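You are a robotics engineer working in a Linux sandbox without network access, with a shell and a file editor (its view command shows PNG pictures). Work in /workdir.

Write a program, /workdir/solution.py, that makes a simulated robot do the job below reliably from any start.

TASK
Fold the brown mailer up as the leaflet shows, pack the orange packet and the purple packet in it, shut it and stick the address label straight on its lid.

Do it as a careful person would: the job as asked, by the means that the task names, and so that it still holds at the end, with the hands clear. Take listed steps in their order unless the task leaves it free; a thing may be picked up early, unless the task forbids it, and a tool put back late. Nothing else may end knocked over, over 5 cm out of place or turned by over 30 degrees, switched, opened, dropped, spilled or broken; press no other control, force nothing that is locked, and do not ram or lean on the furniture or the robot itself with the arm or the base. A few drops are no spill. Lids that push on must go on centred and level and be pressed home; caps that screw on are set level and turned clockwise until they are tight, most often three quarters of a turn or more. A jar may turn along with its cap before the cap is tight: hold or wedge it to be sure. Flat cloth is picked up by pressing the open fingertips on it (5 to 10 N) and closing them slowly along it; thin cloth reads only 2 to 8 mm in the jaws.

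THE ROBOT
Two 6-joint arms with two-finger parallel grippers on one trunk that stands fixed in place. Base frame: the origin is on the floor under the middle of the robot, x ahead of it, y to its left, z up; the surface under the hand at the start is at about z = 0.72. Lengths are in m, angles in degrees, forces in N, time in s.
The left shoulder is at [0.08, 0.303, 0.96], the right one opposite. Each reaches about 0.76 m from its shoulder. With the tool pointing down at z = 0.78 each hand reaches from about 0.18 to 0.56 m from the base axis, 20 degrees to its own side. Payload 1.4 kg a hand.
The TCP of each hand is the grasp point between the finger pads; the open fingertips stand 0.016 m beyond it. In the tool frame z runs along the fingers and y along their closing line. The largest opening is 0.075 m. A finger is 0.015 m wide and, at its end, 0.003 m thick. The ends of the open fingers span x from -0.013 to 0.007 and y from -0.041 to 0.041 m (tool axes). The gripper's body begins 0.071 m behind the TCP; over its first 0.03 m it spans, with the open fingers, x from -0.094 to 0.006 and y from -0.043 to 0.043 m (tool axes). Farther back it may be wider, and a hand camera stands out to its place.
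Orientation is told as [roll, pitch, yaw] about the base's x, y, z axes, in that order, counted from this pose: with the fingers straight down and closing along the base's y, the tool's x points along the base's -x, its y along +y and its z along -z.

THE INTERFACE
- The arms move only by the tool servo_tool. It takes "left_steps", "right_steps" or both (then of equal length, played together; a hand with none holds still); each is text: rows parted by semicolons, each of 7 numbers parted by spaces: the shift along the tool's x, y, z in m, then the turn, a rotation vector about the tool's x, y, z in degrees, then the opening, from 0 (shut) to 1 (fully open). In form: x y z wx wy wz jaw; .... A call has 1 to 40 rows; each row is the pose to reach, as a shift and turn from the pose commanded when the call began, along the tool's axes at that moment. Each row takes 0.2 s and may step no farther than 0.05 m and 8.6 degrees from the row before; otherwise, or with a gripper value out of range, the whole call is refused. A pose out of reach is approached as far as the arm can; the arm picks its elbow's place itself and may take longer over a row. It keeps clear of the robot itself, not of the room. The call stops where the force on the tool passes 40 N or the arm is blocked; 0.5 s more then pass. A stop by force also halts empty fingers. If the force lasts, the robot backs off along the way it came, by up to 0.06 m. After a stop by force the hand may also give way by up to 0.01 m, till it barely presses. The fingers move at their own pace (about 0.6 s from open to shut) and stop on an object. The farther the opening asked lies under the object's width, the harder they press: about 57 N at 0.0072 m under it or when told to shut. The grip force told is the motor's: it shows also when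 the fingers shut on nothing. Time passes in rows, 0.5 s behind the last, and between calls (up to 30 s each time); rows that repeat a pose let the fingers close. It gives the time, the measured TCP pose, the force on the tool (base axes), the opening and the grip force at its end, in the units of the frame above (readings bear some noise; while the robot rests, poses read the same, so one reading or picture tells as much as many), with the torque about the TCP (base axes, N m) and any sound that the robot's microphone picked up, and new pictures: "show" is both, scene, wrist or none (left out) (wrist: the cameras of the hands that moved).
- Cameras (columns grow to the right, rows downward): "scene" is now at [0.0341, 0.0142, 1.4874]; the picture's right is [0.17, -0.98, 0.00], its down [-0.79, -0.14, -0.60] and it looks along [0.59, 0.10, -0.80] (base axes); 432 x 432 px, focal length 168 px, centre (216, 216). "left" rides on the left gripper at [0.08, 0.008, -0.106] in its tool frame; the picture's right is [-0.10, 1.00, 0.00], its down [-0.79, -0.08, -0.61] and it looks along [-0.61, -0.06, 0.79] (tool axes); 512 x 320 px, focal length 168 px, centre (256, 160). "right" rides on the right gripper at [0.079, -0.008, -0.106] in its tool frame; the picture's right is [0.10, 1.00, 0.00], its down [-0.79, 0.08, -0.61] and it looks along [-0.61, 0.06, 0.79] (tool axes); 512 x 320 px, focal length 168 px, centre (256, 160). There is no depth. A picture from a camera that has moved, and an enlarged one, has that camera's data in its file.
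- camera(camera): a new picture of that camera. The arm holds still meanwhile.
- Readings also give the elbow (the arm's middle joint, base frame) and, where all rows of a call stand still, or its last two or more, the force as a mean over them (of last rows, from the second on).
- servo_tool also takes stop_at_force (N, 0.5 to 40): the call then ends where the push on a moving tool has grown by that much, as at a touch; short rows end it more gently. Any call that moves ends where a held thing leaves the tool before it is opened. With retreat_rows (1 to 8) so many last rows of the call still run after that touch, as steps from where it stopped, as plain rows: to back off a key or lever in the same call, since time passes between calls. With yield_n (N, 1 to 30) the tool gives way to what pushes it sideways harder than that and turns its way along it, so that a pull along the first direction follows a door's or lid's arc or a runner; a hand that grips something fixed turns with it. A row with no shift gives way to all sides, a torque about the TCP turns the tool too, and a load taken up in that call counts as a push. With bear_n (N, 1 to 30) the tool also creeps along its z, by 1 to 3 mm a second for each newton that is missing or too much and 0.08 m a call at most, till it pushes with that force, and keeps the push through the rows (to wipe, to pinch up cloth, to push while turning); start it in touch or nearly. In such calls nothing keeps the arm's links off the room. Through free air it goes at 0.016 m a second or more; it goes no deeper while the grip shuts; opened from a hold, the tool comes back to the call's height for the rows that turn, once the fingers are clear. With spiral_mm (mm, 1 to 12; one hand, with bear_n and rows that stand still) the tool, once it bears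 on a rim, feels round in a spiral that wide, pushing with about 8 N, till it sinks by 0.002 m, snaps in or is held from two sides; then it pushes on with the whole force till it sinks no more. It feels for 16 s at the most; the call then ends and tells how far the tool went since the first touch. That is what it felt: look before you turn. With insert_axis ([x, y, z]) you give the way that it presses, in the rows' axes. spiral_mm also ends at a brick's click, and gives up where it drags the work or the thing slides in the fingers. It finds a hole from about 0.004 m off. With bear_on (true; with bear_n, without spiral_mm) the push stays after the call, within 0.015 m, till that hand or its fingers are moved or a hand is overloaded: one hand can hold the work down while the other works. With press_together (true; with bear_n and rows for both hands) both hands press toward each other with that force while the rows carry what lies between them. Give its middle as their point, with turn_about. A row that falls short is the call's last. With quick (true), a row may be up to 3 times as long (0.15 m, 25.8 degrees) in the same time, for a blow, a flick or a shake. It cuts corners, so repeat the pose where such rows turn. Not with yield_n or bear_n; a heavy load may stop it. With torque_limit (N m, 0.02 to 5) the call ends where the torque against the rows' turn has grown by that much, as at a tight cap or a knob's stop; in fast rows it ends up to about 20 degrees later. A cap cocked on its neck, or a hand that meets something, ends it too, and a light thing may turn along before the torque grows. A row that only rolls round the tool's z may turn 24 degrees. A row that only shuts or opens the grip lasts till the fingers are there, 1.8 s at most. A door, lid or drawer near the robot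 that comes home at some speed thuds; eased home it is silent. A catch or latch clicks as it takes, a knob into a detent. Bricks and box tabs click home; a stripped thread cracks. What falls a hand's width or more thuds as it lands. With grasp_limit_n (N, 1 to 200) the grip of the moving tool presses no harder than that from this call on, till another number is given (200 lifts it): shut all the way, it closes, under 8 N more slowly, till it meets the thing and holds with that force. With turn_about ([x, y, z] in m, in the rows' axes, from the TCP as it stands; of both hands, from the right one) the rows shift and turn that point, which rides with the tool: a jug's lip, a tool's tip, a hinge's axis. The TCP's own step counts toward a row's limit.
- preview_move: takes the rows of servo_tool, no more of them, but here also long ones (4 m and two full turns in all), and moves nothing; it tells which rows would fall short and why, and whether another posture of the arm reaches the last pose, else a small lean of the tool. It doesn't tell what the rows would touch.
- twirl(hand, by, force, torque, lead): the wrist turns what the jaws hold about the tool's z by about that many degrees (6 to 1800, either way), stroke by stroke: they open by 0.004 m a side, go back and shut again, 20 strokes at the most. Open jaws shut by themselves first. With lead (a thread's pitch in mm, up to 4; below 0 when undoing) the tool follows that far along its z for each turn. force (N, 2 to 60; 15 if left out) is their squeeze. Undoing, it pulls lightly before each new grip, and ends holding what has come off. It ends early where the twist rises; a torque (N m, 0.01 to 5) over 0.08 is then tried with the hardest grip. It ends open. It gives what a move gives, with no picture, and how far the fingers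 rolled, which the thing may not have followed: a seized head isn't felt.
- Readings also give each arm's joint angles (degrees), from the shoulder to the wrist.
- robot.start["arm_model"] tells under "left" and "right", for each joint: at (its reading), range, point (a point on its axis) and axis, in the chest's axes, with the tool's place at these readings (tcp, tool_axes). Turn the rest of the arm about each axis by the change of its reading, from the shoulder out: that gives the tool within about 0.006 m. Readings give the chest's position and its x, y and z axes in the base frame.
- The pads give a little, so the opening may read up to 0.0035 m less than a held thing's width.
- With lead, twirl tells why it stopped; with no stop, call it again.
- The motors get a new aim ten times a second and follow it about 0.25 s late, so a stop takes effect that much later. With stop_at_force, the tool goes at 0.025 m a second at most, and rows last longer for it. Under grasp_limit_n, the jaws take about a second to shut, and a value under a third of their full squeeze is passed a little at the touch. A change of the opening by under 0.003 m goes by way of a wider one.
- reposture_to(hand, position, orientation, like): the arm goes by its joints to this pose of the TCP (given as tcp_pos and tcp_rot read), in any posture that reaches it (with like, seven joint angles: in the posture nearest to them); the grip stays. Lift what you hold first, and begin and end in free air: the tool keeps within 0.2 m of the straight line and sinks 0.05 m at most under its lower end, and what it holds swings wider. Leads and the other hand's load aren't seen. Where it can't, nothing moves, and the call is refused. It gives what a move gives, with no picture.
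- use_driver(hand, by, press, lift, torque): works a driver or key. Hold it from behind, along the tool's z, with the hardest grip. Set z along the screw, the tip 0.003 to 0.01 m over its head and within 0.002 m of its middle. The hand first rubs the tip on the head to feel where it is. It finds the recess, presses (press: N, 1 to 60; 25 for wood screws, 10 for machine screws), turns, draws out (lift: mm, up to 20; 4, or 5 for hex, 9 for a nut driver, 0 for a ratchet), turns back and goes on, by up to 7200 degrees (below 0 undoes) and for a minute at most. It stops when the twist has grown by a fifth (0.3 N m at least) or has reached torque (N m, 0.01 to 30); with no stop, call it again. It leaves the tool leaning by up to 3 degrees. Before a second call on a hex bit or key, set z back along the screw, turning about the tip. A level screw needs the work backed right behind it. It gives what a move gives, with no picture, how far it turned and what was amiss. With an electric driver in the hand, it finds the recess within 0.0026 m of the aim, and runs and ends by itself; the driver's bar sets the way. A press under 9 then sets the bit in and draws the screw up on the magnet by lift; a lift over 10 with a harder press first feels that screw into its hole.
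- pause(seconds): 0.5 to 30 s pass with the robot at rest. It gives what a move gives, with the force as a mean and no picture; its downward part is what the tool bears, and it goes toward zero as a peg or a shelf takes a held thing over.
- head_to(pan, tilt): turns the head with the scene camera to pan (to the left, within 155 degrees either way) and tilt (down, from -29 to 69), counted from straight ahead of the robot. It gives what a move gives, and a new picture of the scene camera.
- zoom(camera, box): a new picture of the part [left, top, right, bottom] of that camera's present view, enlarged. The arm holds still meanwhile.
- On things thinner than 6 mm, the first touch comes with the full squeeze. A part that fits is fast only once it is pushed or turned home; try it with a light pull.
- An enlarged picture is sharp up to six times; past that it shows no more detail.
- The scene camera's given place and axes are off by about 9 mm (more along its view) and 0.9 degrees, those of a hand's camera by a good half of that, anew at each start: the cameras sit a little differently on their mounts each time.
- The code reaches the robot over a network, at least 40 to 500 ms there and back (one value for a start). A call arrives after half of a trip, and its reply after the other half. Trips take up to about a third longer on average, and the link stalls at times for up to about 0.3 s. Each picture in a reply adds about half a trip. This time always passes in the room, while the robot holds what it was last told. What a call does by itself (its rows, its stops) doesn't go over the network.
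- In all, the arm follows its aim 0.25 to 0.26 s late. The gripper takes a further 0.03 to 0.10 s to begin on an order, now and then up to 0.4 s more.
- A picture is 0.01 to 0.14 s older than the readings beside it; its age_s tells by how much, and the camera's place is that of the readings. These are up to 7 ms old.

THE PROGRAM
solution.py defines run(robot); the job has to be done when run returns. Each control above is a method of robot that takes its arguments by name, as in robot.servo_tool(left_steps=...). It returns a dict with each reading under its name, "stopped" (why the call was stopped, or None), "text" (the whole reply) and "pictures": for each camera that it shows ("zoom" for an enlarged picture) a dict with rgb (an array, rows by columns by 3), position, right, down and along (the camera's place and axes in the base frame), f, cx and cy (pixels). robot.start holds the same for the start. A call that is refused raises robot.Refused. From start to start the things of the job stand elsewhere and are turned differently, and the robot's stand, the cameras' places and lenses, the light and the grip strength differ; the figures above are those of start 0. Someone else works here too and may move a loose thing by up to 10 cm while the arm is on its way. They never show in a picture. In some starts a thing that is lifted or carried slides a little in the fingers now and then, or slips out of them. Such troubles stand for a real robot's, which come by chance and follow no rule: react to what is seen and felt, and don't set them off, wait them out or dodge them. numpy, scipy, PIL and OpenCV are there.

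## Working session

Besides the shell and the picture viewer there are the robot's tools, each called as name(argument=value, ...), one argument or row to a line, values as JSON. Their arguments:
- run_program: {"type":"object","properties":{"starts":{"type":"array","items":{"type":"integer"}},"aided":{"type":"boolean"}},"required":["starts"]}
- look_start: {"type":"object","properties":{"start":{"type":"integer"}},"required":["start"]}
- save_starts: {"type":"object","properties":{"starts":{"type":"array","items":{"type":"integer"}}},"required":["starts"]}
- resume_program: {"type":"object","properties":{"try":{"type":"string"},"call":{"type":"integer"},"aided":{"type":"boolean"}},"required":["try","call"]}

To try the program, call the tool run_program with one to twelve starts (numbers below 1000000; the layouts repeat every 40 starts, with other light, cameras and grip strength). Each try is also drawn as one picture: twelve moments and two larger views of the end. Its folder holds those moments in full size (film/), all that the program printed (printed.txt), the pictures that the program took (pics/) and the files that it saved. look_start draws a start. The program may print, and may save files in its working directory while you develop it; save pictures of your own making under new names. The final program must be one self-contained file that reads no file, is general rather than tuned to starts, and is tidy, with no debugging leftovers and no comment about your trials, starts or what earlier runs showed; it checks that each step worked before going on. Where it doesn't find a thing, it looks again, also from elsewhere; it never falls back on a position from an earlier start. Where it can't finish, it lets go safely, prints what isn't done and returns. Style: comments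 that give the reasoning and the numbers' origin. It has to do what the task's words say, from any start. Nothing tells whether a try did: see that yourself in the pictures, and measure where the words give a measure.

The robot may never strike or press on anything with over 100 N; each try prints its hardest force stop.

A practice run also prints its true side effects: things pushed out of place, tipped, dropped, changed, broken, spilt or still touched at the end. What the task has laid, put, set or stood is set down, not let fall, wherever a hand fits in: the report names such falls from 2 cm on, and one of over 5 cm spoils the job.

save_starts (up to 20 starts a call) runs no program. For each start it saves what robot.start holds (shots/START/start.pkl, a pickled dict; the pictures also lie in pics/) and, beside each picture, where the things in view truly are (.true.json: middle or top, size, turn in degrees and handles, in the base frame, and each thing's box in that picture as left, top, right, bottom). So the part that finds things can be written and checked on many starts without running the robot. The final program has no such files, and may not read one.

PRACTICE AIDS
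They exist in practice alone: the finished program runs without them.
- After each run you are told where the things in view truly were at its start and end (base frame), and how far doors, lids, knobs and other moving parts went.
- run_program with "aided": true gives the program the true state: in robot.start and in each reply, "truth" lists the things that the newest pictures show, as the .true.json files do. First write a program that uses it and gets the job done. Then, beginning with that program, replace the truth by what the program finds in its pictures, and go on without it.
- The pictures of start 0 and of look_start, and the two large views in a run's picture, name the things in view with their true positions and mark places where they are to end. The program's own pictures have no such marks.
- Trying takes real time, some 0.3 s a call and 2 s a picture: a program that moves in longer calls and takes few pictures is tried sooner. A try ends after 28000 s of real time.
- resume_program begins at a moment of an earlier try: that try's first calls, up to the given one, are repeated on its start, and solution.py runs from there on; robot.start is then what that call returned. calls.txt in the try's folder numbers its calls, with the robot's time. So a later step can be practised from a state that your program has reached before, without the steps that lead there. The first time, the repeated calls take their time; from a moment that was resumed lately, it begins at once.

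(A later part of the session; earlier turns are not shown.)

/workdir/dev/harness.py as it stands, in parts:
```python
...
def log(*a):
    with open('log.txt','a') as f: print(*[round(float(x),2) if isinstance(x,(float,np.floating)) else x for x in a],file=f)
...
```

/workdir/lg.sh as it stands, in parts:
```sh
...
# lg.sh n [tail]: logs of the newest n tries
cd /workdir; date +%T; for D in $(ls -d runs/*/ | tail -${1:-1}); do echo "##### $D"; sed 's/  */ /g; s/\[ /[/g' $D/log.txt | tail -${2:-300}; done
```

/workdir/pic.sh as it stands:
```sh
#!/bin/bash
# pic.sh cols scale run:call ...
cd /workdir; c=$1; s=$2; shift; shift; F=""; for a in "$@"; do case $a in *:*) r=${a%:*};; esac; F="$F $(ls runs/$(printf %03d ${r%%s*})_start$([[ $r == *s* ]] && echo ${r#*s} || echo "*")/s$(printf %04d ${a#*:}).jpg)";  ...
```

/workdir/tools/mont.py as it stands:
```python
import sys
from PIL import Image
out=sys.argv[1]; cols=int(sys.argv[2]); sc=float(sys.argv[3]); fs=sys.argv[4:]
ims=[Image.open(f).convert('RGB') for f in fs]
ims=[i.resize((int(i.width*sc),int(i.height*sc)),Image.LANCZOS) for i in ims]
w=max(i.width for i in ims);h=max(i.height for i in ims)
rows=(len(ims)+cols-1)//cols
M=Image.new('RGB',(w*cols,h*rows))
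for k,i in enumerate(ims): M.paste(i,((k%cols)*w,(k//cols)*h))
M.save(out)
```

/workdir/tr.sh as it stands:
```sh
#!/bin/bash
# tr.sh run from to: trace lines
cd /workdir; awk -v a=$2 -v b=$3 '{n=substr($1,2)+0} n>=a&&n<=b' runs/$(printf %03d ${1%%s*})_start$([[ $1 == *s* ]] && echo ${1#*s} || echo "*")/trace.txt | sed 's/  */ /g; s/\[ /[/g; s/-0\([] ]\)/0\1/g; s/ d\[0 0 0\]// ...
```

run_program(
  starts=[44,57,59,61,66,73],
  aided=true,
)

```text
start 44: the program ran to its end; ended at 789 s after 369 calls; force stops 1, the hardest at 40 N; side effects: ord orange broken; ord orange is still touched; picture: runs/103_start44/film.png
truly, at the start (base frame, m): brown mailer middle [0.482, 0.138, 0.721], turned 153.0 degrees; orange packet middle [0.371, 0.377, 0.728], turned -80.0 degrees; brown mailer inside top [0.48, 0.135, 0.723], turned 153.0 degrees; purple packet middle [0.54, 0.371, 0.728], turned 140.0 degrees; address label middle [0.551, -0.284, 0.795], turned -58.0 degrees; brown mailer right front ear middle [0.427, 0.255, 0.721], turned to -0.0 degrees (shut 90.0, open 0.0); brown mailer right lid wing middle [0.328, 0.039, 0.721], turned to 0.0 degrees (shut 90.0, open 0.0); brown mailer right wall top middle [0.356, 0.203, 0.721], turned to 0.0 degrees (shut 90.0, open 0.0); brown mailer right outer wall middle [0.384, 0.189, 0.721], turned to -0.0 degrees (shut 90.0, open 0.0); brown mailer right inner wall middle [0.329, 0.217, 0.721], turned to 0.0 degrees (shut 90.0, open 0.0); brown mailer tuck flap middle [0.375, -0.069, 0.721], turned to -0.0 degrees (shut 90.0, open 0.0); brown mailer front wall middle [0.519, 0.209, 0.721], turned to 0.0 degrees (shut 90.0, open 0.0); brown mailer lid middle [0.41, -0.003, 0.721], turned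 to -0.0 degrees (shut 90.0, open 0.0); brown mailer right back ear middle [0.355, 0.115, 0.721], turned to 0.0 degrees (shut 90.0, open 0.0); brown mailer back wall middle [0.445, 0.067, 0.721], turned to -0.0 degrees (shut 90.0, open 0.0); brown mailer left lid wing middle [0.491, -0.045, 0.721], turned to 0.0 degrees (shut 90.0, open 0.0)
truly, at the end (base frame, m): brown mailer middle [0.386, 0.036, 0.721], turned -88.0 degrees; orange packet middle [0.245, 0.458, 0.949], turned -170.0 degrees; brown mailer inside top [0.39, 0.036, 0.723], turned -88.0 degrees; purple packet middle [0.54, 0.371, 0.728], turned 140.0 degrees; address label middle [0.551, -0.284, 0.795], turned -58.0 degrees; die spring middle [0.36, -0.584, 0.73], turned -90.0 degrees; die spring middle [0.36, -0.636, 0.73], turned -90.0 degrees; pin cap middle [0.38, 0.635, 0.738], turned -47.0 degrees; side guide middle [0.45, -0.56, 0.728], turned -90.0 degrees; side guide middle [0.45, -0.61, 0.728], turned -90.0 degrees; axle cap middle [0.445, 0.634, 0.742], turned 81.0 degrees; die spring middle [0.36, -0.688, 0.73], turned -90.0 degrees; wooden hub middle [0.39, 0.715, 0.746], turned -118.0 degrees; pressure bar middle [0.455, -0.67, 0.726], turned -90.0 degrees; die spring middle [0.36, -0.74, 0.73], turned -90.0 degrees; bobbin cradle middle [0.465, 0.68, 0.73], turned -90.0 degrees
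truly, parts that move: brown mailer right front ear turns from 90 (shut) to 0 (open) degrees: -0 at the start, -27.9 to 155.2 on the way, 89.4 at the end; brown mailer right lid wing turns from 90 (shut) to 0 (open) degrees: 0 at the start, 0 to 164.3 on the way, 93.9 at the end; brown mailer right wall top turns from 90 (shut) to 0 (open) degrees: 0 at the start, -0.8 to 98.2 on the way, 81.2 at the end; brown mailer right outer wall turns from 90 (shut) to 0 (open) degrees: -0 at the start, -0.5 to 90.5 on the way, 89.5 at the end; brown mailer right inner wall turns from 90 (shut) to 0 (open) degrees: 0 at the start, -2.7 to 110.3 on the way, 98 at the end; brown mailer tuck flap turns from 90 (shut) to 0 (open) degrees: -0 at the start, -1.4 to 0.2 on the way, -1.2 at the end; brown mailer front wall turns from 90 (shut) to 0 (open) degrees: 0 at the start, 0 to 146.8 on the way, 86.4 at the end; brown mailer lid turns from 90 (shut) to 0 (open) degrees: -0 at the start, -4.1 to 11.8 on the way, -1.5 at the end

start 57: the program ran to its end; ended at 422 s after 230 calls; force stops 1, the hardest at 40 N; side effects: ord mailer is still touched; picture: runs/103_start57/film.png
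truly, at the start (base frame, m): brown mailer middle [0.335, -0.021, 0.721], turned -108.0 degrees; orange packet middle [0.264, 0.206, 0.728], turned 83.0 degrees; brown mailer inside top [0.338, -0.022, 0.723], turned -108.0 degrees; purple packet middle [0.362, 0.287, 0.728], turned -130.0 degrees; address label middle [0.292, -0.333, 0.795], turned -57.0 degrees; brown mailer right outer wall middle [0.301, -0.127, 0.721], turned to -0.0 degrees (shut 90.0, open 0.0); brown mailer right wall top middle [0.291, -0.156, 0.721], turned to 0.0 degrees (shut 90.0, open 0.0); brown mailer right inner wall middle [0.282, -0.185, 0.721], turned to 0.0 degrees (shut 90.0, open 0.0); brown mailer right back ear middle [0.378, -0.143, 0.721], turned to 0.0 degrees (shut 90.0, open 0.0); brown mailer right front ear middle [0.228, -0.095, 0.721], turned to -0.0 degrees (shut 90.0, open 0.0); brown mailer left front ear middle [0.291, 0.101, 0.721], turned to -0.0 degrees (shut 90.0, open 0.0); brown mailer back wall middle [0.411, -0.045, 0.721], turned to -0.0 degrees (shut 90.0, open 0.0); brown mailer front wall middle [0.259, 0.003, 0.721], turned to 0.0 degrees (shut 90.0, open 0.0); label feeder middle [0.332, -0.306, 0.757], turned -57.0 degrees; brown mailer left wall top middle [0.378, 0.114, 0.721], turned to 0.0 degrees (shut 90.0, open 0.0); brown mailer left outer wall middle [0.368, 0.085, 0.721], turned to -0.0 degrees (shut 90.0, open 0.0)
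truly, at the end (base frame, m): brown mailer middle [0.322, 0.065, 0.721], turned -93.0 degrees; orange packet middle [0.299, 0.34, 0.728], turned 97.0 degrees; brown mailer inside top [0.326, 0.064, 0.723], turned -93.0 degrees; purple packet middle [0.373, 0.337, 0.728], turned -127.0 degrees; address label middle [0.292, -0.333, 0.795], turned -57.0 degrees; brown mailer right outer wall middle [0.316, -0.046, 0.722], turned to 0.1 degrees (shut 90.0, open 0.0); brown mailer right back ear middle [0.395, -0.042, 0.722], turned to 0.4 degrees (shut 90.0, open 0.0); brown mailer back wall middle [0.402, 0.06, 0.721], turned to 0.0 degrees (shut 90.0, open 0.0); brown mailer right wall top middle [0.314, -0.077, 0.722], turned to 0.6 degrees (shut 90.0, open 0.0); brown mailer right inner wall middle [0.312, -0.107, 0.722], turned to -0.0 degrees (shut 90.0, open 0.0); brown mailer right front ear middle [0.239, -0.033, 0.731], turned to 0.1 degrees (shut 90.0, open 0.0); brown mailer right lid wing middle [0.476, -0.036, 0.722], turned to 0.2 degrees (shut 90.0, open 0.0); brown mailer front wall middle [0.244, 0.069, 0.731], turned to 20.3 degrees (shut 90.0, open 0.0); brown mailer left inner wall middle [0.332, 0.237, 0.722], turned to 0.1 degrees (shut 90.0, open 0.0); brown mailer lid middle [0.48, 0.055, 0.722], turned to -0.0 degrees (shut 90.0, open 0.0); brown mailer left wall top middle [0.33, 0.206, 0.722], turned to 0.8 degrees (shut 90.0, open 0.0)
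truly, parts that move: brown mailer right outer wall turns from 90 (shut) to 0 (open) degrees: -0 at the start, -0.1 to 0.4 on the way, 0.1 at the end; brown mailer right wall top turns from 90 (shut) to 0 (open) degrees: 0 at the start, -0.1 to 0.9 on the way, 0.6 at the end; brown mailer right inner wall turns from 90 (shut) to 0 (open) degrees: 0 at the start, 0 to 0 on the way, -0 at the end; brown mailer right back ear turns from 90 (shut) to 0 (open) degrees: 0 at the start, -0.1 to 0.4 on the way, 0.4 at the end; brown mailer right front ear turns from 90 (shut) to 0 (open) degrees: -0 at the start, -0 to 0.1 on the way, 0.1 at the end; brown mailer left front ear turns from 90 (shut) to 0 (open) degrees: -0 at the start, -0 to -0 on the way, 0 at the end; brown mailer back wall turns from 90 (shut) to 0 (open) degrees: -0 at the start, -0.1 to 0.1 on the way, 0 at the end; brown mailer front wall turns from 90 (shut) to 0 (open) degrees: 0 at the start, 0 to 53.9 on the way, 20.3 at the end

start 59: the program ran to its end; ended at 935 s after 358 calls; force stops 1, the hardest at 40 N; side effects: ord mailer is still touched; picture: runs/103_start59/film.png
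truly, at the start (base frame, m): brown mailer middle [0.528, 0.09, 0.721], turned 123.0 degrees; orange packet middle [0.692, 0.199, 0.728], turned 155.0 degrees; brown mailer inside top [0.525, 0.087, 0.723], turned 123.0 degrees; purple packet middle [0.624, 0.329, 0.728], turned 163.0 degrees; address label middle [0.464, -0.233, 0.795], turned -91.0 degrees; brown mailer tuck flap middle [0.333, -0.038, 0.721], turned to -0.0 degrees (shut 90.0, open 0.0); brown mailer left lid wing middle [0.445, -0.074, 0.721], turned to 0.0 degrees (shut 90.0, open 0.0); brown mailer lid middle [0.395, 0.003, 0.721], turned to -0.0 degrees (shut 90.0, open 0.0); label feeder middle [0.512, -0.234, 0.757], turned -91.0 degrees; brown mailer right lid wing middle [0.344, 0.08, 0.721], turned to 0.0 degrees (shut 90.0, open 0.0); brown mailer right inner wall middle [0.434, 0.234, 0.721], turned to 0.0 degrees (shut 90.0, open 0.0); brown mailer right back ear middle [0.406, 0.133, 0.721], turned to 0.0 degrees (shut 90.0, open 0.0); brown mailer right wall top middle [0.451, 0.208, 0.721], turned to 0.0 degrees (shut 90.0, open 0.0); brown mailer back wall middle [0.461, 0.046, 0.721], turned to -0.0 degrees (shut 90.0, open 0.0); brown mailer left back ear middle [0.518, -0.039, 0.721], turned to 0.0 degrees (shut 90.0, open 0.0); brown mailer right outer wall middle [0.467, 0.183, 0.721], turned to -0.0 degrees (shut 90.0, open 0.0)
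truly, at the end (base frame, m): brown mailer middle [0.42, 0.128, 0.721], turned -86.0 degrees; orange packet middle [0.716, 0.237, 0.728], turned 156.0 degrees; brown mailer inside top [0.424, 0.128, 0.723], turned -86.0 degrees; purple packet middle [0.624, 0.329, 0.728], turned 163.0 degrees; address label middle [0.464, -0.233, 0.795], turned -91.0 degrees; brown mailer right back ear middle [0.458, 0.047, 0.75], turned to 82.9 degrees (shut 90.0, open 0.0); brown mailer back wall middle [0.476, 0.131, 0.749], turned to 83.7 degrees (shut 90.0, open 0.0); brown mailer right front ear middle [0.387, 0.046, 0.753], turned to 89.8 degrees (shut 90.0, open 0.0); brown mailer front wall middle [0.36, 0.124, 0.747], turned to 72.6 degrees (shut 90.0, open 0.0); brown mailer right outer wall middle [0.427, 0.017, 0.722], turned to 0.7 degrees (shut 90.0, open 0.0); brown mailer lid middle [0.484, 0.132, 0.827], turned to 0.4 degrees (shut 90.0, open 0.0); brown mailer right wall top middle [0.429, -0.014, 0.722], turned to -0.4 degrees (shut 90.0, open 0.0); brown mailer left back ear middle [0.448, 0.212, 0.75], turned to 84.3 degrees (shut 90.0, open 0.0); brown mailer right lid wing middle [0.49, 0.04, 0.828], turned to 0.3 degrees (shut 90.0, open 0.0); brown mailer left inner wall middle [0.412, 0.259, 0.766], turned to 50.8 degrees (shut 90.0, open 0.0); brown mailer left front ear middle [0.376, 0.207, 0.753], turned to 84.8 degrees (shut 90.0, open 0.0)
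truly, parts that move: brown mailer tuck flap turns from 90 (shut) to 0 (open) degrees: -0 at the start, -0 to 0.2 on the way, 0.1 at the end; brown mailer left lid wing turns from 90 (shut) to 0 (open) degrees: 0 at the start, 0 to 4.9 on the way, 1.2 at the end; brown mailer lid turns from 90 (shut) to 0 (open) degrees: -0 at the start, -0.2 to 11.8 on the way, 0.4 at the end; brown mailer right lid wing turns from 90 (shut) to 0 (open) degrees: 0 at the start, 0 to 0.4 on the way, 0.3 at the end; brown mailer right inner wall turns from 90 (shut) to 0 (open) degrees: 0 at the start, 0 to 1 on the way, 0.7 at the end; brown mailer right back ear turns from 90 (shut) to 0 (open) degrees: 0 at the start, -23.9 to 153.3 on the way, 82.9 at the end; brown mailer right wall top turns from 90 (shut) to 0 (open) degrees: 0 at the start, -0.8 to 0.6 on the way, -0.4 at the end; brown mailer back wall turns from 90 (shut) to 0 (open) degrees: -0 at the start, -0.1 to 146.5 on the way, 83.7 at the end

start 61: the program ran to its end; ended at 659 s after 284 calls; force stops 4, the hardest at 46 N; side effects: ord mailer right front ear is still touched; ord mailer front is still touched; picture: runs/103_start61/film.png
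truly, at the start (base frame, m): brown mailer middle [0.485, 0.009, 0.721], turned -85.0 degrees; orange packet middle [0.417, 0.356, 0.728], turned 116.0 degrees; brown mailer inside top [0.489, 0.009, 0.723], turned -85.0 degrees; purple packet middle [0.666, 0.241, 0.728], turned -150.0 degrees; address label middle [0.463, -0.274, 0.795], turned -94.0 degrees; die spring middle [0.36, -0.584, 0.73], turned -90.0 degrees; brown mailer left front ear middle [0.398, 0.104, 0.721], turned to -0.0 degrees (shut 90.0, open 0.0); side guide middle [0.45, -0.56, 0.728], turned -90.0 degrees; die spring middle [0.36, -0.636, 0.73], turned -90.0 degrees; brown mailer left inner wall middle [0.47, 0.18, 0.721], turned to 0.0 degrees (shut 90.0, open 0.0); brown mailer left wall top middle [0.472, 0.15, 0.721], turned to 0.0 degrees (shut 90.0, open 0.0); brown mailer left outer wall middle [0.475, 0.12, 0.721], turned to -0.0 degrees (shut 90.0, open 0.0); brown mailer front wall middle [0.406, 0.002, 0.721], turned to 0.0 degrees (shut 90.0, open 0.0); side guide middle [0.45, -0.61, 0.728], turned -90.0 degrees; die spring middle [0.36, -0.688, 0.73], turned -90.0 degrees; label feeder middle [0.511, -0.277, 0.757], turned -94.0 degrees
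truly, at the end (base frame, m): brown mailer middle [0.429, -0.013, 0.721], turned -88.0 degrees; orange packet middle [0.417, 0.356, 0.728], turned 116.0 degrees; brown mailer inside top [0.433, -0.012, 0.723], turned -88.0 degrees; purple packet middle [0.666, 0.241, 0.728], turned -150.0 degrees; address label middle [0.463, -0.274, 0.795], turned -94.0 degrees; brown mailer left front ear middle [0.391, 0.066, 0.752], turned to 91.3 degrees (shut 90.0, open 0.0); brown mailer front wall middle [0.371, -0.014, 0.748], turned to 76.9 degrees (shut 90.0, open 0.0); brown mailer left outer wall middle [0.426, 0.097, 0.73], turned to 17.7 degrees (shut 90.0, open 0.0); brown mailer left back ear middle [0.465, 0.071, 0.753], turned to 84.8 degrees (shut 90.0, open 0.0); brown mailer left wall top middle [0.425, 0.126, 0.74], turned to 16.5 degrees (shut 90.0, open 0.0); brown mailer back wall middle [0.49, -0.011, 0.748], turned to 73.2 degrees (shut 90.0, open 0.0); brown mailer left inner wall middle [0.424, 0.145, 0.764], turned to 19.3 degrees (shut 90.0, open 0.0); brown mailer right front ear middle [0.396, -0.092, 0.752], turned to 92.9 degrees (shut 90.0, open 0.0); brown mailer left lid wing middle [0.509, 0.082, 0.824], turned to 1.0 degrees (shut 90.0, open 0.0); brown mailer lid middle [0.512, -0.01, 0.823], turned to -0.2 degrees (shut 90.0, open 0.0); brown mailer right back ear middle [0.47, -0.094, 0.753], turned to 82.3 degrees (shut 90.0, open 0.0)
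truly, parts that move: brown mailer left front ear turns from 90 (shut) to 0 (open) degrees: -0 at the start, -29.3 to 155.5 on the way, 91.3 at the end; brown mailer left inner wall turns from 90 (shut) to 0 (open) degrees: 0 at the start, -1.3 to 43.7 on the way, 19.3 at the end; brown mailer left wall top turns from 90 (shut) to 0 (open) degrees: 0 at the start, -0.7 to 37.9 on the way, 16.5 at the end; brown mailer left outer wall turns from 90 (shut) to 0 (open) degrees: -0 at the start, -0.2 to 45.2 on the way, 17.7 at the end; brown mailer front wall turns from 90 (shut) to 0 (open) degrees: 0 at the start, 0 to 147.2 on the way, 76.9 at the end; brown mailer left back ear turns from 90 (shut) to 0 (open) degrees: 0 at the start, -17.4 to 148.7 on the way, 84.8 at the end; brown mailer back wall turns from 90 (shut) to 0 (open) degrees: -0 at the start, -0.1 to 144 on the way, 73.2 at the end; brown mailer right front ear turns from 90 (shut) to 0 (open) degrees: -0 at the start, -29.3 to 154.5 on the way, 92.9 at the end

start 66: the program ran to its end; ended at 942 s after 370 calls; force stops 8, the hardest at 47 N; side effects: ord mailer right front ear is still touched; ord mailer front is still touched; picture: runs/103_start66/film.png
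truly, at the start (base frame, m): brown mailer middle [0.487, 0.09, 0.721], turned 57.0 degrees; orange packet middle [0.573, 0.487, 0.728], turned -154.0 degrees; brown mailer inside top [0.484, 0.092, 0.723], turned 57.0 degrees; purple packet middle [0.446, 0.356, 0.728], turned 130.0 degrees; address label middle [0.558, -0.204, 0.795], turned -104.0 degrees; brown mailer left inner wall middle [0.394, -0.055, 0.721], turned to 0.0 degrees (shut 90.0, open 0.0); brown mailer left back ear middle [0.366, 0.046, 0.721], turned to 0.0 degrees (shut 90.0, open 0.0); brown mailer left wall top middle [0.41, -0.029, 0.721], turned to 0.0 degrees (shut 90.0, open 0.0); brown mailer left lid wing middle [0.304, 0.099, 0.721], turned to 0.0 degrees (shut 90.0, open 0.0); brown mailer left outer wall middle [0.427, -0.003, 0.721], turned to -0.0 degrees (shut 90.0, open 0.0); brown mailer tuck flap middle [0.292, 0.217, 0.721], turned to -0.0 degrees (shut 90.0, open 0.0); brown mailer lid middle [0.354, 0.176, 0.721], turned to -0.0 degrees (shut 90.0, open 0.0); brown mailer right lid wing middle [0.404, 0.253, 0.721], turned to 0.0 degrees (shut 90.0, open 0.0); brown mailer back wall middle [0.42, 0.133, 0.721], turned to -0.0 degrees (shut 90.0, open 0.0); brown mailer left front ear middle [0.497, -0.039, 0.721], turned to -0.0 degrees (shut 90.0, open 0.0); brown mailer right back ear middle [0.477, 0.219, 0.721], turned to 0.0 degrees (shut 90.0, open 0.0)
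truly, at the end (base frame, m): brown mailer middle [0.423, 0.021, 0.721], turned -84.0 degrees; brown mailer inside top [0.427, 0.021, 0.723], turned -84.0 degrees; purple packet middle [0.45, 0.379, 0.728], turned 132.0 degrees; address label middle [0.558, -0.204, 0.795], turned -104.0 degrees; brown mailer left front ear middle [0.38, 0.096, 0.752], turned to 92.6 degrees (shut 90.0, open 0.0); brown mailer left back ear middle [0.453, 0.106, 0.753], turned to 85.1 degrees (shut 90.0, open 0.0); brown mailer left outer wall middle [0.412, 0.131, 0.721], turned to -0.0 degrees (shut 90.0, open 0.0); brown mailer front wall middle [0.366, 0.015, 0.748], turned to 78.2 degrees (shut 90.0, open 0.0); brown mailer back wall middle [0.483, 0.027, 0.748], turned to 73.2 degrees (shut 90.0, open 0.0); brown mailer left wall top middle [0.408, 0.162, 0.722], turned to 1.3 degrees (shut 90.0, open 0.0); brown mailer left inner wall middle [0.405, 0.192, 0.722], turned to -1.0 degrees (shut 90.0, open 0.0); brown mailer right front ear middle [0.396, -0.062, 0.752], turned to 90.5 degrees (shut 90.0, open 0.0); brown mailer left lid wing middle [0.496, 0.121, 0.824], turned to 0.9 degrees (shut 90.0, open 0.0); brown mailer lid middle [0.506, 0.03, 0.823], turned to -0.1 degrees (shut 90.0, open 0.0); brown mailer right back ear middle [0.47, -0.057, 0.753], turned to 84.3 degrees (shut 90.0, open 0.0); brown mailer right outer wall middle [0.435, -0.09, 0.722], turned to 0.0 degrees (shut 90.0, open 0.0)
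truly, parts that move: brown mailer left inner wall turns from 90 (shut) to 0 (open) degrees: 0 at the start, -1.5 to 11.3 on the way, -1 at the end; brown mailer left back ear turns from 90 (shut) to 0 (open) degrees: 0 at the start, -21.3 to 146.8 on the way, 85.1 at the end; brown mailer left wall top turns from 90 (shut) to 0 (open) degrees: 0 at the start, -0.8 to 14.5 on the way, 1.3 at the end; brown mailer left lid wing turns from 90 (shut) to 0 (open) degrees: 0 at the start, 0 to 5.3 on the way, 0.9 at the end; brown mailer left outer wall turns from 90 (shut) to 0 (open) degrees: -0 at the start, -0.1 to 7.8 on the way, -0 at the end; brown mailer tuck flap turns from 90 (shut) to 0 (open) degrees: -0 at the start, -0 to 0.3 on the way, 0.2 at the end; brown mailer lid turns from 90 (shut) to 0 (open) degrees: -0 at the start, -0.1 to 11.5 on the way, -0.1 at the end; brown mailer right lid wing turns from 90 (shut) to 0 (open) degrees: 0 at the start, 0 to 0.5 on the way, 0.4 at the end

start 73: the program ran to its end; ended at 1095 s after 574 calls; force stops 13, the hardest at 47 N; side effects: ord mailer left side is still touched; ord mailer left roll is still touched; picture: runs/103_start73/film.png
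truly, at the start (base frame, m): brown mailer middle [0.355, -0.185, 0.721], turned 34.0 degrees; orange packet middle [0.398, 0.129, 0.728], turned 166.0 degrees; brown mailer inside top [0.353, -0.182, 0.723], turned 34.0 degrees; purple packet middle [0.557, 0.116, 0.728], turned -31.0 degrees; address label middle [0.36, -0.419, 0.795], turned -95.0 degrees; axle cap middle [0.345, 0.484, 0.742], turned 81.0 degrees; paper bobbin middle [0.42, 0.56, 0.777], turned -118.0 degrees; pin cap middle [0.28, 0.485, 0.738], turned -47.0 degrees; bobbin cradle middle [0.365, 0.53, 0.73], turned -90.0 degrees; wooden hub middle [0.29, 0.565, 0.746], turned -118.0 degrees; brown mailer left outer wall middle [0.263, -0.247, 0.721], turned to -0.0 degrees (shut 90.0, open 0.0); brown mailer left front ear middle [0.314, -0.308, 0.721], turned to -0.0 degrees (shut 90.0, open 0.0); brown mailer left wall top middle [0.238, -0.264, 0.721], turned to 0.0 degrees (shut 90.0, open 0.0); brown mailer left inner wall middle [0.212, -0.281, 0.721], turned to 0.0 degrees (shut 90.0, open 0.0); brown mailer front wall middle [0.4, -0.252, 0.721], turned to 0.0 degrees (shut 90.0, open 0.0); brown mailer left back ear middle [0.226, -0.177, 0.721], turned to 0.0 degrees (shut 90.0, open 0.0)
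truly, at the end (base frame, m): brown mailer middle [0.416, -0.043, 0.722], turned -79.0 degrees; orange packet middle [0.372, 0.391, 0.728], turned -159.0 degrees; brown mailer inside top [0.42, -0.043, 0.723], turned -79.0 degrees; purple packet middle [0.632, 0.302, 0.728], turned -22.0 degrees; address label middle [0.36, -0.419, 0.795], turned -95.0 degrees; brown mailer left wall top middle [0.389, 0.096, 0.722], turned to 0.7 degrees (shut 90.0, open 0.0); brown mailer left outer wall middle [0.395, 0.065, 0.721], turned to -0.0 degrees (shut 90.0, open 0.0); brown mailer left inner wall middle [0.383, 0.125, 0.722], turned to -0.5 degrees (shut 90.0, open 0.0); brown mailer left back ear middle [0.437, 0.044, 0.752], turned to 85.3 degrees (shut 90.0, open 0.0); brown mailer left front ear middle [0.37, 0.029, 0.749], turned to 89.0 degrees (shut 90.0, open 0.0); brown mailer left lid wing middle [0.476, 0.062, 0.825], turned to 1.0 degrees (shut 90.0, open 0.0); brown mailer back wall middle [0.474, -0.032, 0.748], turned to 75.6 degrees (shut 90.0, open 0.0); brown mailer front wall middle [0.363, -0.054, 0.749], turned to 85.9 degrees (shut 90.0, open 0.0); brown mailer lid middle [0.494, -0.028, 0.824], turned to -0.2 degrees (shut 90.0, open 0.0); brown mailer right back ear middle [0.468, -0.116, 0.752], turned to 86.5 degrees (shut 90.0, open 0.0); brown mailer right front ear middle [0.4, -0.128, 0.749], turned to 91.1 degrees (shut 90.0, open 0.0)
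truly, parts that move: brown mailer left outer wall turns from 90 (shut) to 0 (open) degrees: -0 at the start, -0.1 to 8.9 on the way, -0 at the end; brown mailer left front ear turns from 90 (shut) to 0 (open) degrees: -0 at the start, -27.9 to 157.6 on the way, 89 at the end; brown mailer left wall top turns from 90 (shut) to 0 (open) degrees: 0 at the start, -0.2 to 15.8 on the way, 0.7 at the end; brown mailer left inner wall turns from 90 (shut) to 0 (open) degrees: 0 at the start, -0.7 to 14.4 on the way, -0.5 at the end; brown mailer front wall turns from 90 (shut) to 0 (open) degrees: 0 at the start, 0 to 146.8 on the way, 85.9 at the end; brown mailer left back ear turns from 90 (shut) to 0 (open) degrees: 0 at the start, -27.4 to 149 on the way, 85.3 at the end; brown mailer lid turns from 90 (shut) to 0 (open) degrees: -0 at the start, -0.2 to 11.9 on the way, -0.2 at the end; brown mailer back wall turns from 90 (shut) to 0 (open) degrees: -0 at the start, -0.2 to 147.7 on the way, 75.6 at the end
```

```bash
cd /workdir && cat > lg.py <<'E'
#!/usr/bin/env python3
# lg.py 103s44[:fromstep] ... : compact log
import sys,re,glob
for a in sys.argv[1:]:
    a,_,fr=a.partition(':');r,_,s=a.partition('s')
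    for d in sorted(glob.glob(f'/workdir/runs/{int(r):03d}_start{s or "*"}')):
        print('\n####',d[14:],end='');on=True
        for l in open(d+'/log.txt'):
            l=re.sub(r' +',' ',l).replace('[ ','[').strip()
            l=re.sub(r' d\[(-?[0-2] ?){3}\]| MIS=0.0[01]\d| n[12]\b','',l).replace('-0 ','0 ').replace('-0]','0]')
            if m:=re.match(r'== (\d+) .* call (\d+) t\d+ ?(?:box)?(.*)',l):
                on=int(m[1])>=int(fr or 1)
                if on: print(f'\n{m[1]}@{m[2]}{m[3]}',end='')
                continue
            if not on or re.fullmatch(r'#\d+ \S+',l): continue
            l=re.sub(r'^#(\d+) (\w{1,9})\w*:\d+',r'\1\2',l);l=re.sub(r'stopped in row \d+ \((.)\w+ hand\): the force on the tool passed its limit at ',r'STOP \1',l)
            l=re.sub(r'hand out of reach: rows? [\d, ]+\(row \d+: ','',l);l=re.sub(r"\{'name.*?\}",'',l)
            print(' |',l[:230],end='')
print()
E
chmod +x lg.py; ./lg.py 103
```

```text
#### 103_start44
1@34 [486 135] 152 | 61lay_ready mv[4 -1 1] | 72lay_ready mv[2 -2 1]
2@96 [380 41] -85 | 103raise_fro mv[1 6 -1] F=11. | 110raise_fro mv[0 5 -1] F=17. | 125raise_fro mv[-5 16 -8] F=31. | 137raise_fro F=87. Lfe=-13. Rfe=-14. | 148square_up mv[-3 10 -5]
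3@148 [390 44] -90 | 163break_bac B=21
4@163 [391 45] -90 | 169raise_bac B=81 | 178raise_bac B=87 Lbe=-9. Rbe=-9.
5@180 [389 45] -89
6@180 [389 45] -89 | 182has_moved B=87. | 185hold_down mv[1 2 0] Lbe=-0/-9 | 204turn_ears F=80. B=76. Rfe=93. Rbe=86.
7@204 [392 42] -89 | 210hold_down mv[-2 2 0] Lbe=-8 | 230turn_ears B=71. Lfe=95. Lbe=85.
8@230 [396 45] -90 | ! 246 carry_side_up:23 STOP r40 N | 249raise_sid mv[-3 0 -1] Lo=49 Lt=39
9@249 [396 49] -90 | 256right_wal F=87. B=88. | ! 265 roll_over:26 heard: click, click | 268roll_side Lfe=89 Lbe=89. Lo=90. Lt=82 Li=98.
10@268 [396 50] -91 | 279square_up Lt=82. | 297raise_sid mv[3 4 2] Ro=48 Rt=39 Ri=-0/4
11@297 [388 35] -88 | ! 304 roll_over:27 heard: click, click | 306roll_side Ro=89. Rt=82 Ri=98.
12@306 [389 34] -88
13@306 [389 34] -88 | 309has_moved Rt=82. | 320fold_wing Rw=94
14@321 [390 33] -88 | 323has_moved Rw=94. | 333fold_wing Lw=97
15@334 [390 34] -88 | #339 match pack:12 [376 375] 100 c0.89 | ! limit 342 carry_in:12 left 27 of 36 | ! 342 carry_in:12 left joint 6 at its end (1 is at the shoulder); short by 0.002 m and 7.0 degrees) | 344has_moved Lw=97. | ! limit 345 carry_in:15 left 21 of 29 | ! 345 carry_in:15 left joint 6 at its end (1 is at the shoulder); short by 0.002 m and 7.0 degrees) | ! limit 346 carry_in:17 left 13 of 24 | ! limit 347 carry_in:18 left 10 of 26 | ! 347 carry_in:18 the left forearm leant on something, up to 32 N | ! 347 carry_in:18 stopped in row 3 (left hand): the arm was blocked (forearm on something outside) | ! limit 348 carry_in:18 left 8 of 24 | ! 348 carry_in:18 the left forearm leant on something, up to 35 N | ! 348 carry_in:18 hardest press of base, trunk or arm so far: 31 N | ! 348 carry_in:18 stopped in row 2 (left hand): the arm was blocked (forearm on something outside) | ! limit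 349 carry_in:19 left 8 of 40 | ! 349 carry_in:19 hardest press of base, trunk or arm so far: 31 N | ! limit 350 carry_in:19 left 7 of 40 | ! limit 351 carry_in:19 left 5 of 16 | ! limit 352 carry_in:20 left 2 of 2 | ! 352 carry_in:20 heard: crack | ! limit 353 park:2 left 22 of 28 | ! 353 park:2 hardest press of base, trunk or arm so far: 31 N | #357 match is_packed:3 [354 76] -88 c0.17 | ! 362 park:2 hardest press of base, trunk or arm so far: 31 N | EXC Failed('the orange packet is not to be seen') ['pack:packet = find_packet(rig, colour)', 'find_packet:return find(rig, colour + " packet", lam', 'find:raise Failed(f"the {what} is not to be s']
#### 103_start57
1@34 [336 -10] -106 | #44 find purple packet [351 341] 56 c0.98 | #53 find orange packet [282 305] 99 c0.92 | #65 find orange packet [287 347] 99 c0.93 d[-3 -2 0] | #67 find purple packet [361 347] 55 c0.97 d[1 3 0] | 80lay_ready mv[3 -1 2]
2@82 [317 65] -90 | 89raise_fro F=4. | 96raise_fro mv[0 4 -1] F=13. | 103raise_fro mv[0 4 -1] F=19. | ! 109 push_front_wall:11 left the arm would meet the robot's body; short by 0.005 m and 1.0 degrees) | 124raise_fro mv[1 2 -1] | 135square_up mv[0 5 -1] | ! 141 push_front_wall:11 left the arm would meet the robot's body; short by 0.02 m and 5.0 degrees) | 156raise_fro mv[1 5 -1] F=23. | 161hold_down mv[-3 1 0] | 171raise_fro F=17. | ! 175 pinch_up:10 STOP l40 N | 182raise_fro mv[1 2 0] F=24. | 196raise_fro F=18. | 204raise_fro mv[1 4 -1] F=26. | 214square_up mv[-1 4 -1] | 230raise_fro F=20. | EXC Failed('the front wall does not stay up') ['raise_front_wall:for attempt in attempts(12, "the front w', 'attempts:raise Failed(complaint)']
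#### 103_start59
1@34 [519 87] 123 | #42 find orange packet [708 231] 155 c0.95 | 64lay_ready mv[-2 -2 -1] | 86lay_ready mv[3 -2 1]
2@99 [396 113] -85 | 106raise_fro F=10/6 | 113raise_fro mv[0 6 -1] F=16. | 128raise_fro mv[-5 15 -8] F=38. | 140raise_fro F=89. Lfe=-20. Rfe=-21. | 150square_up mv[-3 14 -7] | 160square_up mv[-2 10 -5]
3@160 [405 118] -90 | 175break_bac B=22
4@175 [406 118] -90 | 181raise_bac B=81 | 190raise_bac B=88 Lbe=-10. Rbe=-10.
5@192 [404 119] -89
6@192 [404 119] -89 | 194has_moved B=88. | 197hold_down Lbe=0/-10 | 216turn_ears F=82. B=78. Rfe=92. Rbe=85.
7@216 [407 117] -89 | 222hold_down mv[-4 3 0] Lbe=-9 | 241turn_ears mv[-1 3 -1] B=71. Lfe=97. Lbe=85.
8@241 [413 121] -90 | 262raise_sid Lo=47 Lt=36
9@262 [415 123] -90 | 269right_wal F=89. B=88. | 284roll_side mv[-3 1 0] Lfe=96/89 Lo=51 Lt=56 Li=66. | ! 293 roll_over:26 STOP r40 N | 301roll_side mv[-1 -3 1] F=73. Lfe=82. Lo=16 Lt=36 Li=58/51 | 305right_wal F=89. | 320roll_side F=73. | 324right_wal F=90. | 339roll_side F=73. B=84. Lt=42 Li=51. | 343right_wal F=89. | 358roll_side F=72. | EXC Failed("the left wall's tabs do not take") ['roll_side:for _ in attempts(5, f"the {hand} wall\'s', 'attempts:raise Failed(complaint)']
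#### 103_start61
1@34 [492 8] -85
2@60 [380 64] -85 | 67raise_fro mv[0 5 -1] F=14/10 | 74raise_fro mv[0 7 -1] F=21. | 89raise_fro mv[-3 3 -3] F=87. Lfe=-14. Rfe=-15. | 98square_up mv[-1 4 -1]
3@98 [384 66] -86 | 113break_bac B=22
4@113 [386 68] -87 | 119raise_bac B=81 | 128raise_bac B=86 Lbe=-6. Rbe=-5.
5@130 [383 68] -86
6@130 [383 68] -86 | 132has_moved B=86. | 135hold_down mv[2 3 0] Lbe=-0/-6 | 154turn_ears F=79. B=76. Rfe=92. Rbe=84.
7@154 [387 65] -86 | 160hold_down mv[-2 2 0] Lbe=-5 | 180turn_ears B=71. Lfe=94. Lbe=87.
8@180 [391 69] -86 | ! 186 feel_edge:3 STOP l42 N | ! 187 feel_edge:3 STOP l46 N | 209raise_sid mv[24 13 1] Lt=8 | ! 213 lift_inner_wall:9 left the arm would meet the other arm; short by 0.004 m and 1.0 degrees) | ! 217 lift_inner_wall:9 left the arm would meet the other arm; short by 0.007 m and 1.0 degrees) | 236raise_sid mv[29 8 0] Lt=7. | ! 262 carry_side_up:19 left the arm would meet the other arm; short by 0.003 m and 0.0 degrees) | 266raise_sid mv[35 7 -3] Lo=10. Lt=21/14 Li=7/15 Rfe=91/100 | ! 271 carry_side_up:19 left the arm would meet the other arm; short by 0.007 m and 1.0 degrees) | 275raise_sid mv[-3 6 0] Lo=18. Lt=25/16 Rfe=91/94 | 284raise_sid mv[0 4 0] Li=13/19 | EXC Failed('the left side wall does not come up') ['raise_side:for _ in attempts(5, f"the {hand} side w', 'attempts:raise Failed(complaint)']
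#### 103_start66
1@34 [493 87] 57 | #44 find purple packet [456 375] 132 c0.97 | 82lay_ready mv[1 -3 2]
2@110 [380 87] -84 | 117raise_fro F=13/10 | 124raise_fro mv[0 7 -1] F=20. | 138raise_fro mv[-3 5 -3] F=85. Lfe=-10. Rfe=-10. | 149square_up mv[-1 6 -1]
3@149 [385 91] -86 | 164break_bac B=22
4@164 [387 92] -86 | 170raise_bac B=81. | 179raise_bac B=87 Lbe=-8. Rbe=-8.
5@181 [386 92] -86
6@181 [386 92] -86 | 183has_moved B=87. | 186hold_down mv[2 3 0] Lbe=-0/-8 | 205turn_ears F=79. B=76. Rfe=91. Rbe=86.
7@205 [389 89] -86 | 211hold_down mv[-2 3 0] Lbe=-8 | 230turn_ears mv[-1 2 0] B=71. Lfe=95. Lbe=87.
8@230 [394 94] -86 | ! 258 feel_edge:3 STOP l42 N | ! 259 feel_edge:3 STOP l43 N | 286raise_sid mv[25 14 2] | ! 290 lift_inner_wall:9 left the arm would meet the other arm; short by 0.008 m and 1.0 degrees) | ! 294 lift_inner_wall:9 left the arm would meet the other arm; short by 0.005 m and 1.0 degrees) | 314raise_sid mv[19 4 0] | 341raise_sid mv[24 4 0] Lfe=91. | 370raise_sid mv[11 3 -1] | EXC Failed('the left side wall does not come up') ['raise_side:for _ in attempts(5, f"the {hand} side w', 'attempts:raise Failed(complaint)']
#### 103_start73
1@34 [351 -191] 32 | #44 find orange packet [395 217] -5 c0.88 d[3 1 0] | #56 find orange packet [387 324] 12 c0.92 d[4 1 0] | #66 find orange packet [386 362] 17 c0.94 d[3 0 0] | #77 find orange packet [386 368] 18 c0.94 d[4 1 1] | #87 find orange packet [385 382] 19 c0.95 d[4 0 0] | 97lay_ready mv[1 -1 2] | #111 find purple packet [615 223] 153 c0.96 d[-4 -2 0] | #121 find purple packet [641 285] 157 c0.96 d[-4 -2 1] | 134lay_ready mv[-2 1 1] | 149lay_ready mv[-1 3 0] | 186lay_ready mv[0 -3 0] | 209lay_ready mv[0 -3 -1]
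2@211 [379 112] -85 | 218raise_fro mv[0 5 -1] d[1 -3 0] F=5. | 225raise_fro mv[0 5 -1] | 232raise_fro mv[0 5 -1] d[1 -3 0] F=11. | 239raise_fro F=20. | 248square_up mv[1 8 -2] | 253hold_down d[0 -3 0] | 262raise_fro mv[-6 15 -9] d[0 -3 0] F=27. | 273square_up mv[-2 13 -6] | 282square_up mv[-2 10 -5] | 291square_up mv[-2 9 -5] | 303hold_down d[1 -3 1] | 315raise_fro F=87. Lfe=-13. Rfe=-14. | 325square_up mv[-2 7 -4] d[1 -3 0]
3@325 [387 117] -89 | 327has_moved d[1 -3 0] | 340break_bac B=22
4@340 [388 117] -90 | 346raise_bac B=81 | 355raise_bac mv[-1 -11 4] | 364raise_bac B=88 Lbe=-12. Rbe=-12.
5@366 [375 119] -85 | 378square_up mv[-1 -1 2]
6@378 [379 116] -88 | 380has_moved B=87. | 383hold_down Lbe=-0/-12 | 401turn_ears F=82. B=78. Rfe=93. Rbe=89.
7@401 [381 114] -88 | 404has_moved d[0 -3 0] | 407hold_down mv[-4 4 0] Lbe=-11 | 425turn_ears B=71. Lfe=96. Lbe=86.
8@425 [386 119] -88 | ! 427 feel_edge:3 STOP l43 N | ! 428 feel_edge:3 STOP l44 N | 454raise_sid mv[26 11 4] d[0 -3 0] | ! 471 lift_inner_wall:9 left the arm would meet the other arm; short by 0.006 m and 2.0 degrees) | 482raise_sid mv[36 7 1] Lfe=90/93 | ! 487 lift_inner_wall:9 left the arm would meet the other arm; short by 0.008 m and 4.0 degrees) | ! 506 lift_inner_wall:9 the left forearm leant on something, up to 5 N | 513raise_sid mv[36 1 -2] d[0 -3 1] Lfe=90/73 Lt=5/2 | 542raise_sid mv[36 -13 0] Lfe=90/62 Li=-12/0 | ! 566 carry_side_up:10 left the arm would meet the other arm; short by 0.017 m and 1.0 degrees) | ! 567 carry_side_up:11 left the arm would meet the other arm; short by 0.006 m and 1.0 degrees) | 573raise_sid mv[37 9 4] B=76. Lfe=90. Li=-6/-0 | EXC Failed('the left side wall does not come up') ['raise_side:for _ in attempts(5, f"the {hand} side w', 'attempts:raise Failed(complaint)']
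```

```bash
cd /workdir && sed -i 's/; s\/ d\\\[0 0 0\\\]\/\//; s\/ d\\[-\\?[012] -\\?[012] -\\?[01]\\]\/\/; s\/ w0\\.[0-9]\/\/g/' tr.sh && ./tr.sh 103s66 231 242; ./tr.sh 103s44 231 240; ./tr.sh 103s73 275 281;  grep -h -m1 -A3 "stopped in row" runs/103_start61/*.txt | cut -c1-700 | head; sed -n 184,188p runs/103_start61/calls.txt | cut -c1-300
```

```text
#231 lift_inner_wall:7 |l [211 -11 13] e[1 -1 1] F[0 0 3]
#232 lift_inner_wall:8 |l [209 -13 -4] e[1 -3 4] F[0 -10 32]
#233 lift_inner_wall:8 |l [206 -12 -1] e[22 8 7] F[3 -4 25]
#234 lift_inner_wall:9 |l [157 -5 56] e[0 0 0] F[1 -1 0]
#235 lift_inner_wall:7 |l [212 -11 13] e[2 -1 1] F[0 0 3]
#236 lift_inner_wall:8 |l [210 -14 -4] e[2 -4 4] F[1 -11 31]
#237 lift_inner_wall:8 |l [207 -12 -2] e[23 8 7] F[8 -7 30]
#238 lift_inner_wall:9 |l [158 -5 55] e[0 0 0] F[1 -1 -1]
#239 lift_inner_wall:7 |l [210 -11 13] e[0 -1 0] F[0 0 3]
#240 lift_inner_wall:8 |l [210 -13 -4] e[2 -3 4] F[0 -10 32]
#241 lift_inner_wall:8 |l [207 -11 -1] e[23 8 7] F[5 -6 26]
#242 lift_inner_wall:9 |l [158 -4 56] e[0 0 0] F[3 -2 1]
#231 lift_inner_wall:7 |l [209 -13 13] e[-1 -3 1] F[1 0 3]
#232 lift_inner_wall:8 |l [209 -13 -3] e[1 -3 5] F[1 -10 31]
#233 lift_inner_wall:8 |l [200 -12 -1] e[17 6 6] F[6 -1 20]
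#234 lift_inner_wall:9 |l [150 -4 57] e[-1 1 0] F[3 -3 2]
#235 lift_inner_wall:7 |l [211 -11 13] e[1 -1 0] F[0 -3 3]
#236 lift_inner_wall:8 |l [210 -12 -3] e[2 -2 5] F[1 -8 31]
#237 lift_inner_wall:8 |l [203 -12 -1] e[19 6 5] F[7 -1 19]
#238 lift_inner_wall:9 Lo=5 Lt=48 Li=14 |l [164 -9 61] e[10 -5 4] F[4 -1 1]
#239 lift_inner_wall:14 Lo=0 Lt=21 Li=-1 |l [172 -11 76] e[-2 -1 -2] F[-4 3 -2]
#240 carry_side_up:10 |l [169 -6 9] e[-1 -2 1] F[1 -3 2] w70.1
#275 drag:4 |l [114 -6 1] e[0 -1 3] F[2 -7 19] |r [115 -7 3] e[1 -2 5] F[6 -7 17]
#276 drag:12 |l [114 -6 1] e[-1 5 3] F[1 0 12] |r [114 -8 4] e[-6 5 6] F[4 -4 12]
#277 drag:13 |l [109 -27 1] e[-1 26 6] F[2 4 2] |r [118 -7 4] e[-16 7 8] F[-3 -1 10]
#278 drag:21 |l [109 -31 1] e[-1 31 7] F[1 1 8] |r [118 -7 4] e[-17 6 8] F[0 -4 12]
#279 drag:21 |l [108 -32 1] e[-1 35 7] F[3 5 7] |r [118 -7 4] e[-18 6 9] F[-3 0 12]
#280 drag:22 |l [109 -32 91] e[1 0 1] F[-1 1 -2] |r [118 -8 91] e[0 -1 -3] F[0 0 -4]
#281 square_up:13 d[4 -12 6] |l [171 -33 120] e[1 2 0] F[1 6 0] |r [170 -36 119] e[0 -1 -1] F[-3 6 -1]
   ! 186 feel_edge:3 stopped in row 5 (left hand): the force on the tool passed its limit at 42 N 
   ! 187 feel_edge:3 stopped in row 2 (left hand): the force on the tool passed its limit at 46 N 
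#209 raise_side:9 mv[24 13 1] d[0 0 -1] Lt=8
   ! 213 lift_inner_wall:9 left hand out of reach: row 11 (row 11: the arm would meet the other arm; short by 0.004 m and 1.0 degrees)
184 431.2 s servo_tool
185 433.2 s servo_tool
186 435.2 s servo_tool
187 436.8 s servo_tool
188 439.4 s servo_tool
```

```bash
cd /workdir && ./tr.sh 103s59 270 283; ./tr.sh 103s44 257 267; ./tr.sh 102s2 253 266;  ./pic.sh 3 1 103s59:269 284 301
```

```text
#270 roll_over:15 |l [152 -12 89] e[0 0 0] F[0 1 4]
#271 roll_over:16 Lbe=90 Lo=90 Lt=74 Li=8 |l [66 -8 53] e[0 0 1] F[0 -3 4] w73.7
#272 roll_over:18 Lt=99 Li=44 |l [69 -5 24] e[-2 7 4] F[3 -2 6] w33.3
#273 roll_over:21 Lfe=93 Li=59 |l [73 -4 23] e[1 1 1] F[2 -4 5] w23.6
#274 roll_over:25 Lfe=90 Lt=68 Li=112 |l [81 -3 23] e[2 2 1] F[1 -5 6] w8.7
#275 roll_over:26 Lt=70 Li=107 |l [89 -10 19] e[-13 8 3] F[-3 1 1] w24.1
#276 roll_over:27 Lt=73 Li=98 |l [79 -6 21] e[2 -1 0] F[1 -1 -1] w16.4
#277 roll_over:25 Lt=69 Li=111 |l [82 -6 21] e[2 -1 0] F[-2 4 0] w8.2
#278 roll_over:26 Li=108 |l [91 -12 18] e[-18 13 4] F[-3 -1 4] w23.8
#279 roll_over:27 Lt=72 Li=99 |l [80 -6 20] e[2 -1 -1] F[-1 1 0] w16.1
#280 roll_over:25 Lt=68 Li=112 |l [83 -6 20] e[3 -1 -1] F[-1 4 0] w8.4
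#281 roll_over:26 Li=107 |l [93 -13 17] e[-24 18 5] F[-6 1 3] w25.0
#282 roll_over:27 Lt=72 Li=100 |l [81 -7 20] e[3 -2 -1] F[1 -2 2] w16.2
#283 roll_over:30 Lbe=85 Li=63 |l [171 -34 139] e[1 1 -1] F[-2 -6 0]
#257 roll_over:15 |l [153 -12 89] e[0 0 0] F[0 -3 2]
#258 roll_over:16 Lbe=90 Lo=90 Lt=71 Li=8 |l [63 -7 56] e[-2 0 3] F[0 2 0] w74.0
#259 roll_over:18 Lt=98 Li=44 |l [67 -4 26] e[-3 7 5] F[3 -2 4] w33.0
#260 roll_over:21 Li=58 |l [73 -3 24] e[0 2 1] F[2 -3 4] w23.9
#261 roll_over:25 Lfe=90 Lt=70 Li=110 |l [79 -3 24] e[-1 2 2] F[-2 2 4] w8.5
#262 roll_over:26 |l [89 -10 21] e[-16 7 3] F[-1 -1 3] w24.4
#263 roll_over:27 Lt=76 Li=102 |l [79 -7 22] e[1 -2 -1] F[-1 0 0] w16.3
#264 roll_over:25 |l [81 -6 22] e[1 -2 -1] F[-2 1 -1] w8.6
#265 roll_over:26 Lt=81 Li=100 |l [91 -12 19] e[-23 12 4] F[-5 3 1] w24.8
#266 roll_over:27 |l [79 -5 22] e[2 -1 -1] F[-1 0 -1] w16.4
#267 roll_over:30 |l [171 -36 140] e[1 -1 0] F[0 -4 -1]
#253 roll_over:15 |l [153 -12 91] e[0 -1 2] F[0 0 2]
#254 roll_over:16 Lbe=90 Lo=90 Lt=69 Li=11 |l [65 -7 55] e[0 0 1] F[1 -1 3] w74.1
#255 roll_over:18 Lt=99 Li=43 |l [68 -6 26] e[-2 5 6] F[3 -2 4] w33.1
#256 roll_over:21 Li=58 |l [73 -6 25] e[0 1 2] F[4 -3 4] w23.6
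#257 roll_over:25 Lfe=90 Lt=70 Li=111 |l [81 -5 25] e[1 1 2] F[2 -3 3] w8.6
#258 roll_over:26 |l [90 -13 21] e[-17 6 4] F[1 -2 3] w24.0
#259 roll_over:27 |l [79 -7 23] e[2 -1 0] F[3 -3 0] w16.7
#260 roll_over:25 |l [82 -7 23] e[2 -1 0] F[-2 2 0] w8.2
#261 roll_over:26 d[4 -1 0] Li=108 |l [93 -13 20] e[-24 12 5] F[-5 3 1] w24.3
#262 roll_over:27 d[4 -1 0] |l [81 -9 22] e[3 -3 -1] F[-1 1 -2] w16.0
#263 roll_over:25 d[4 -1 0] Li=112 |l [84 -9 22] e[4 -3 -1] F[-1 1 0] w8.7
#264 roll_over:26 d[5 -1 0] B=86 Li=108 |l [95 -15 17] e[-32 16 5] F[-8 2 2] w24.4
#265 roll_over:27 d[6 -1 1] Lt=75 Li=104 |l [82 -9 22] e[5 -3 -1] F[-1 2 -2] w15.7
#266 roll_over:30 d[6 -1 1] |l [170 -36 141] e[0 -1 1] F[0 -3 -1]
```

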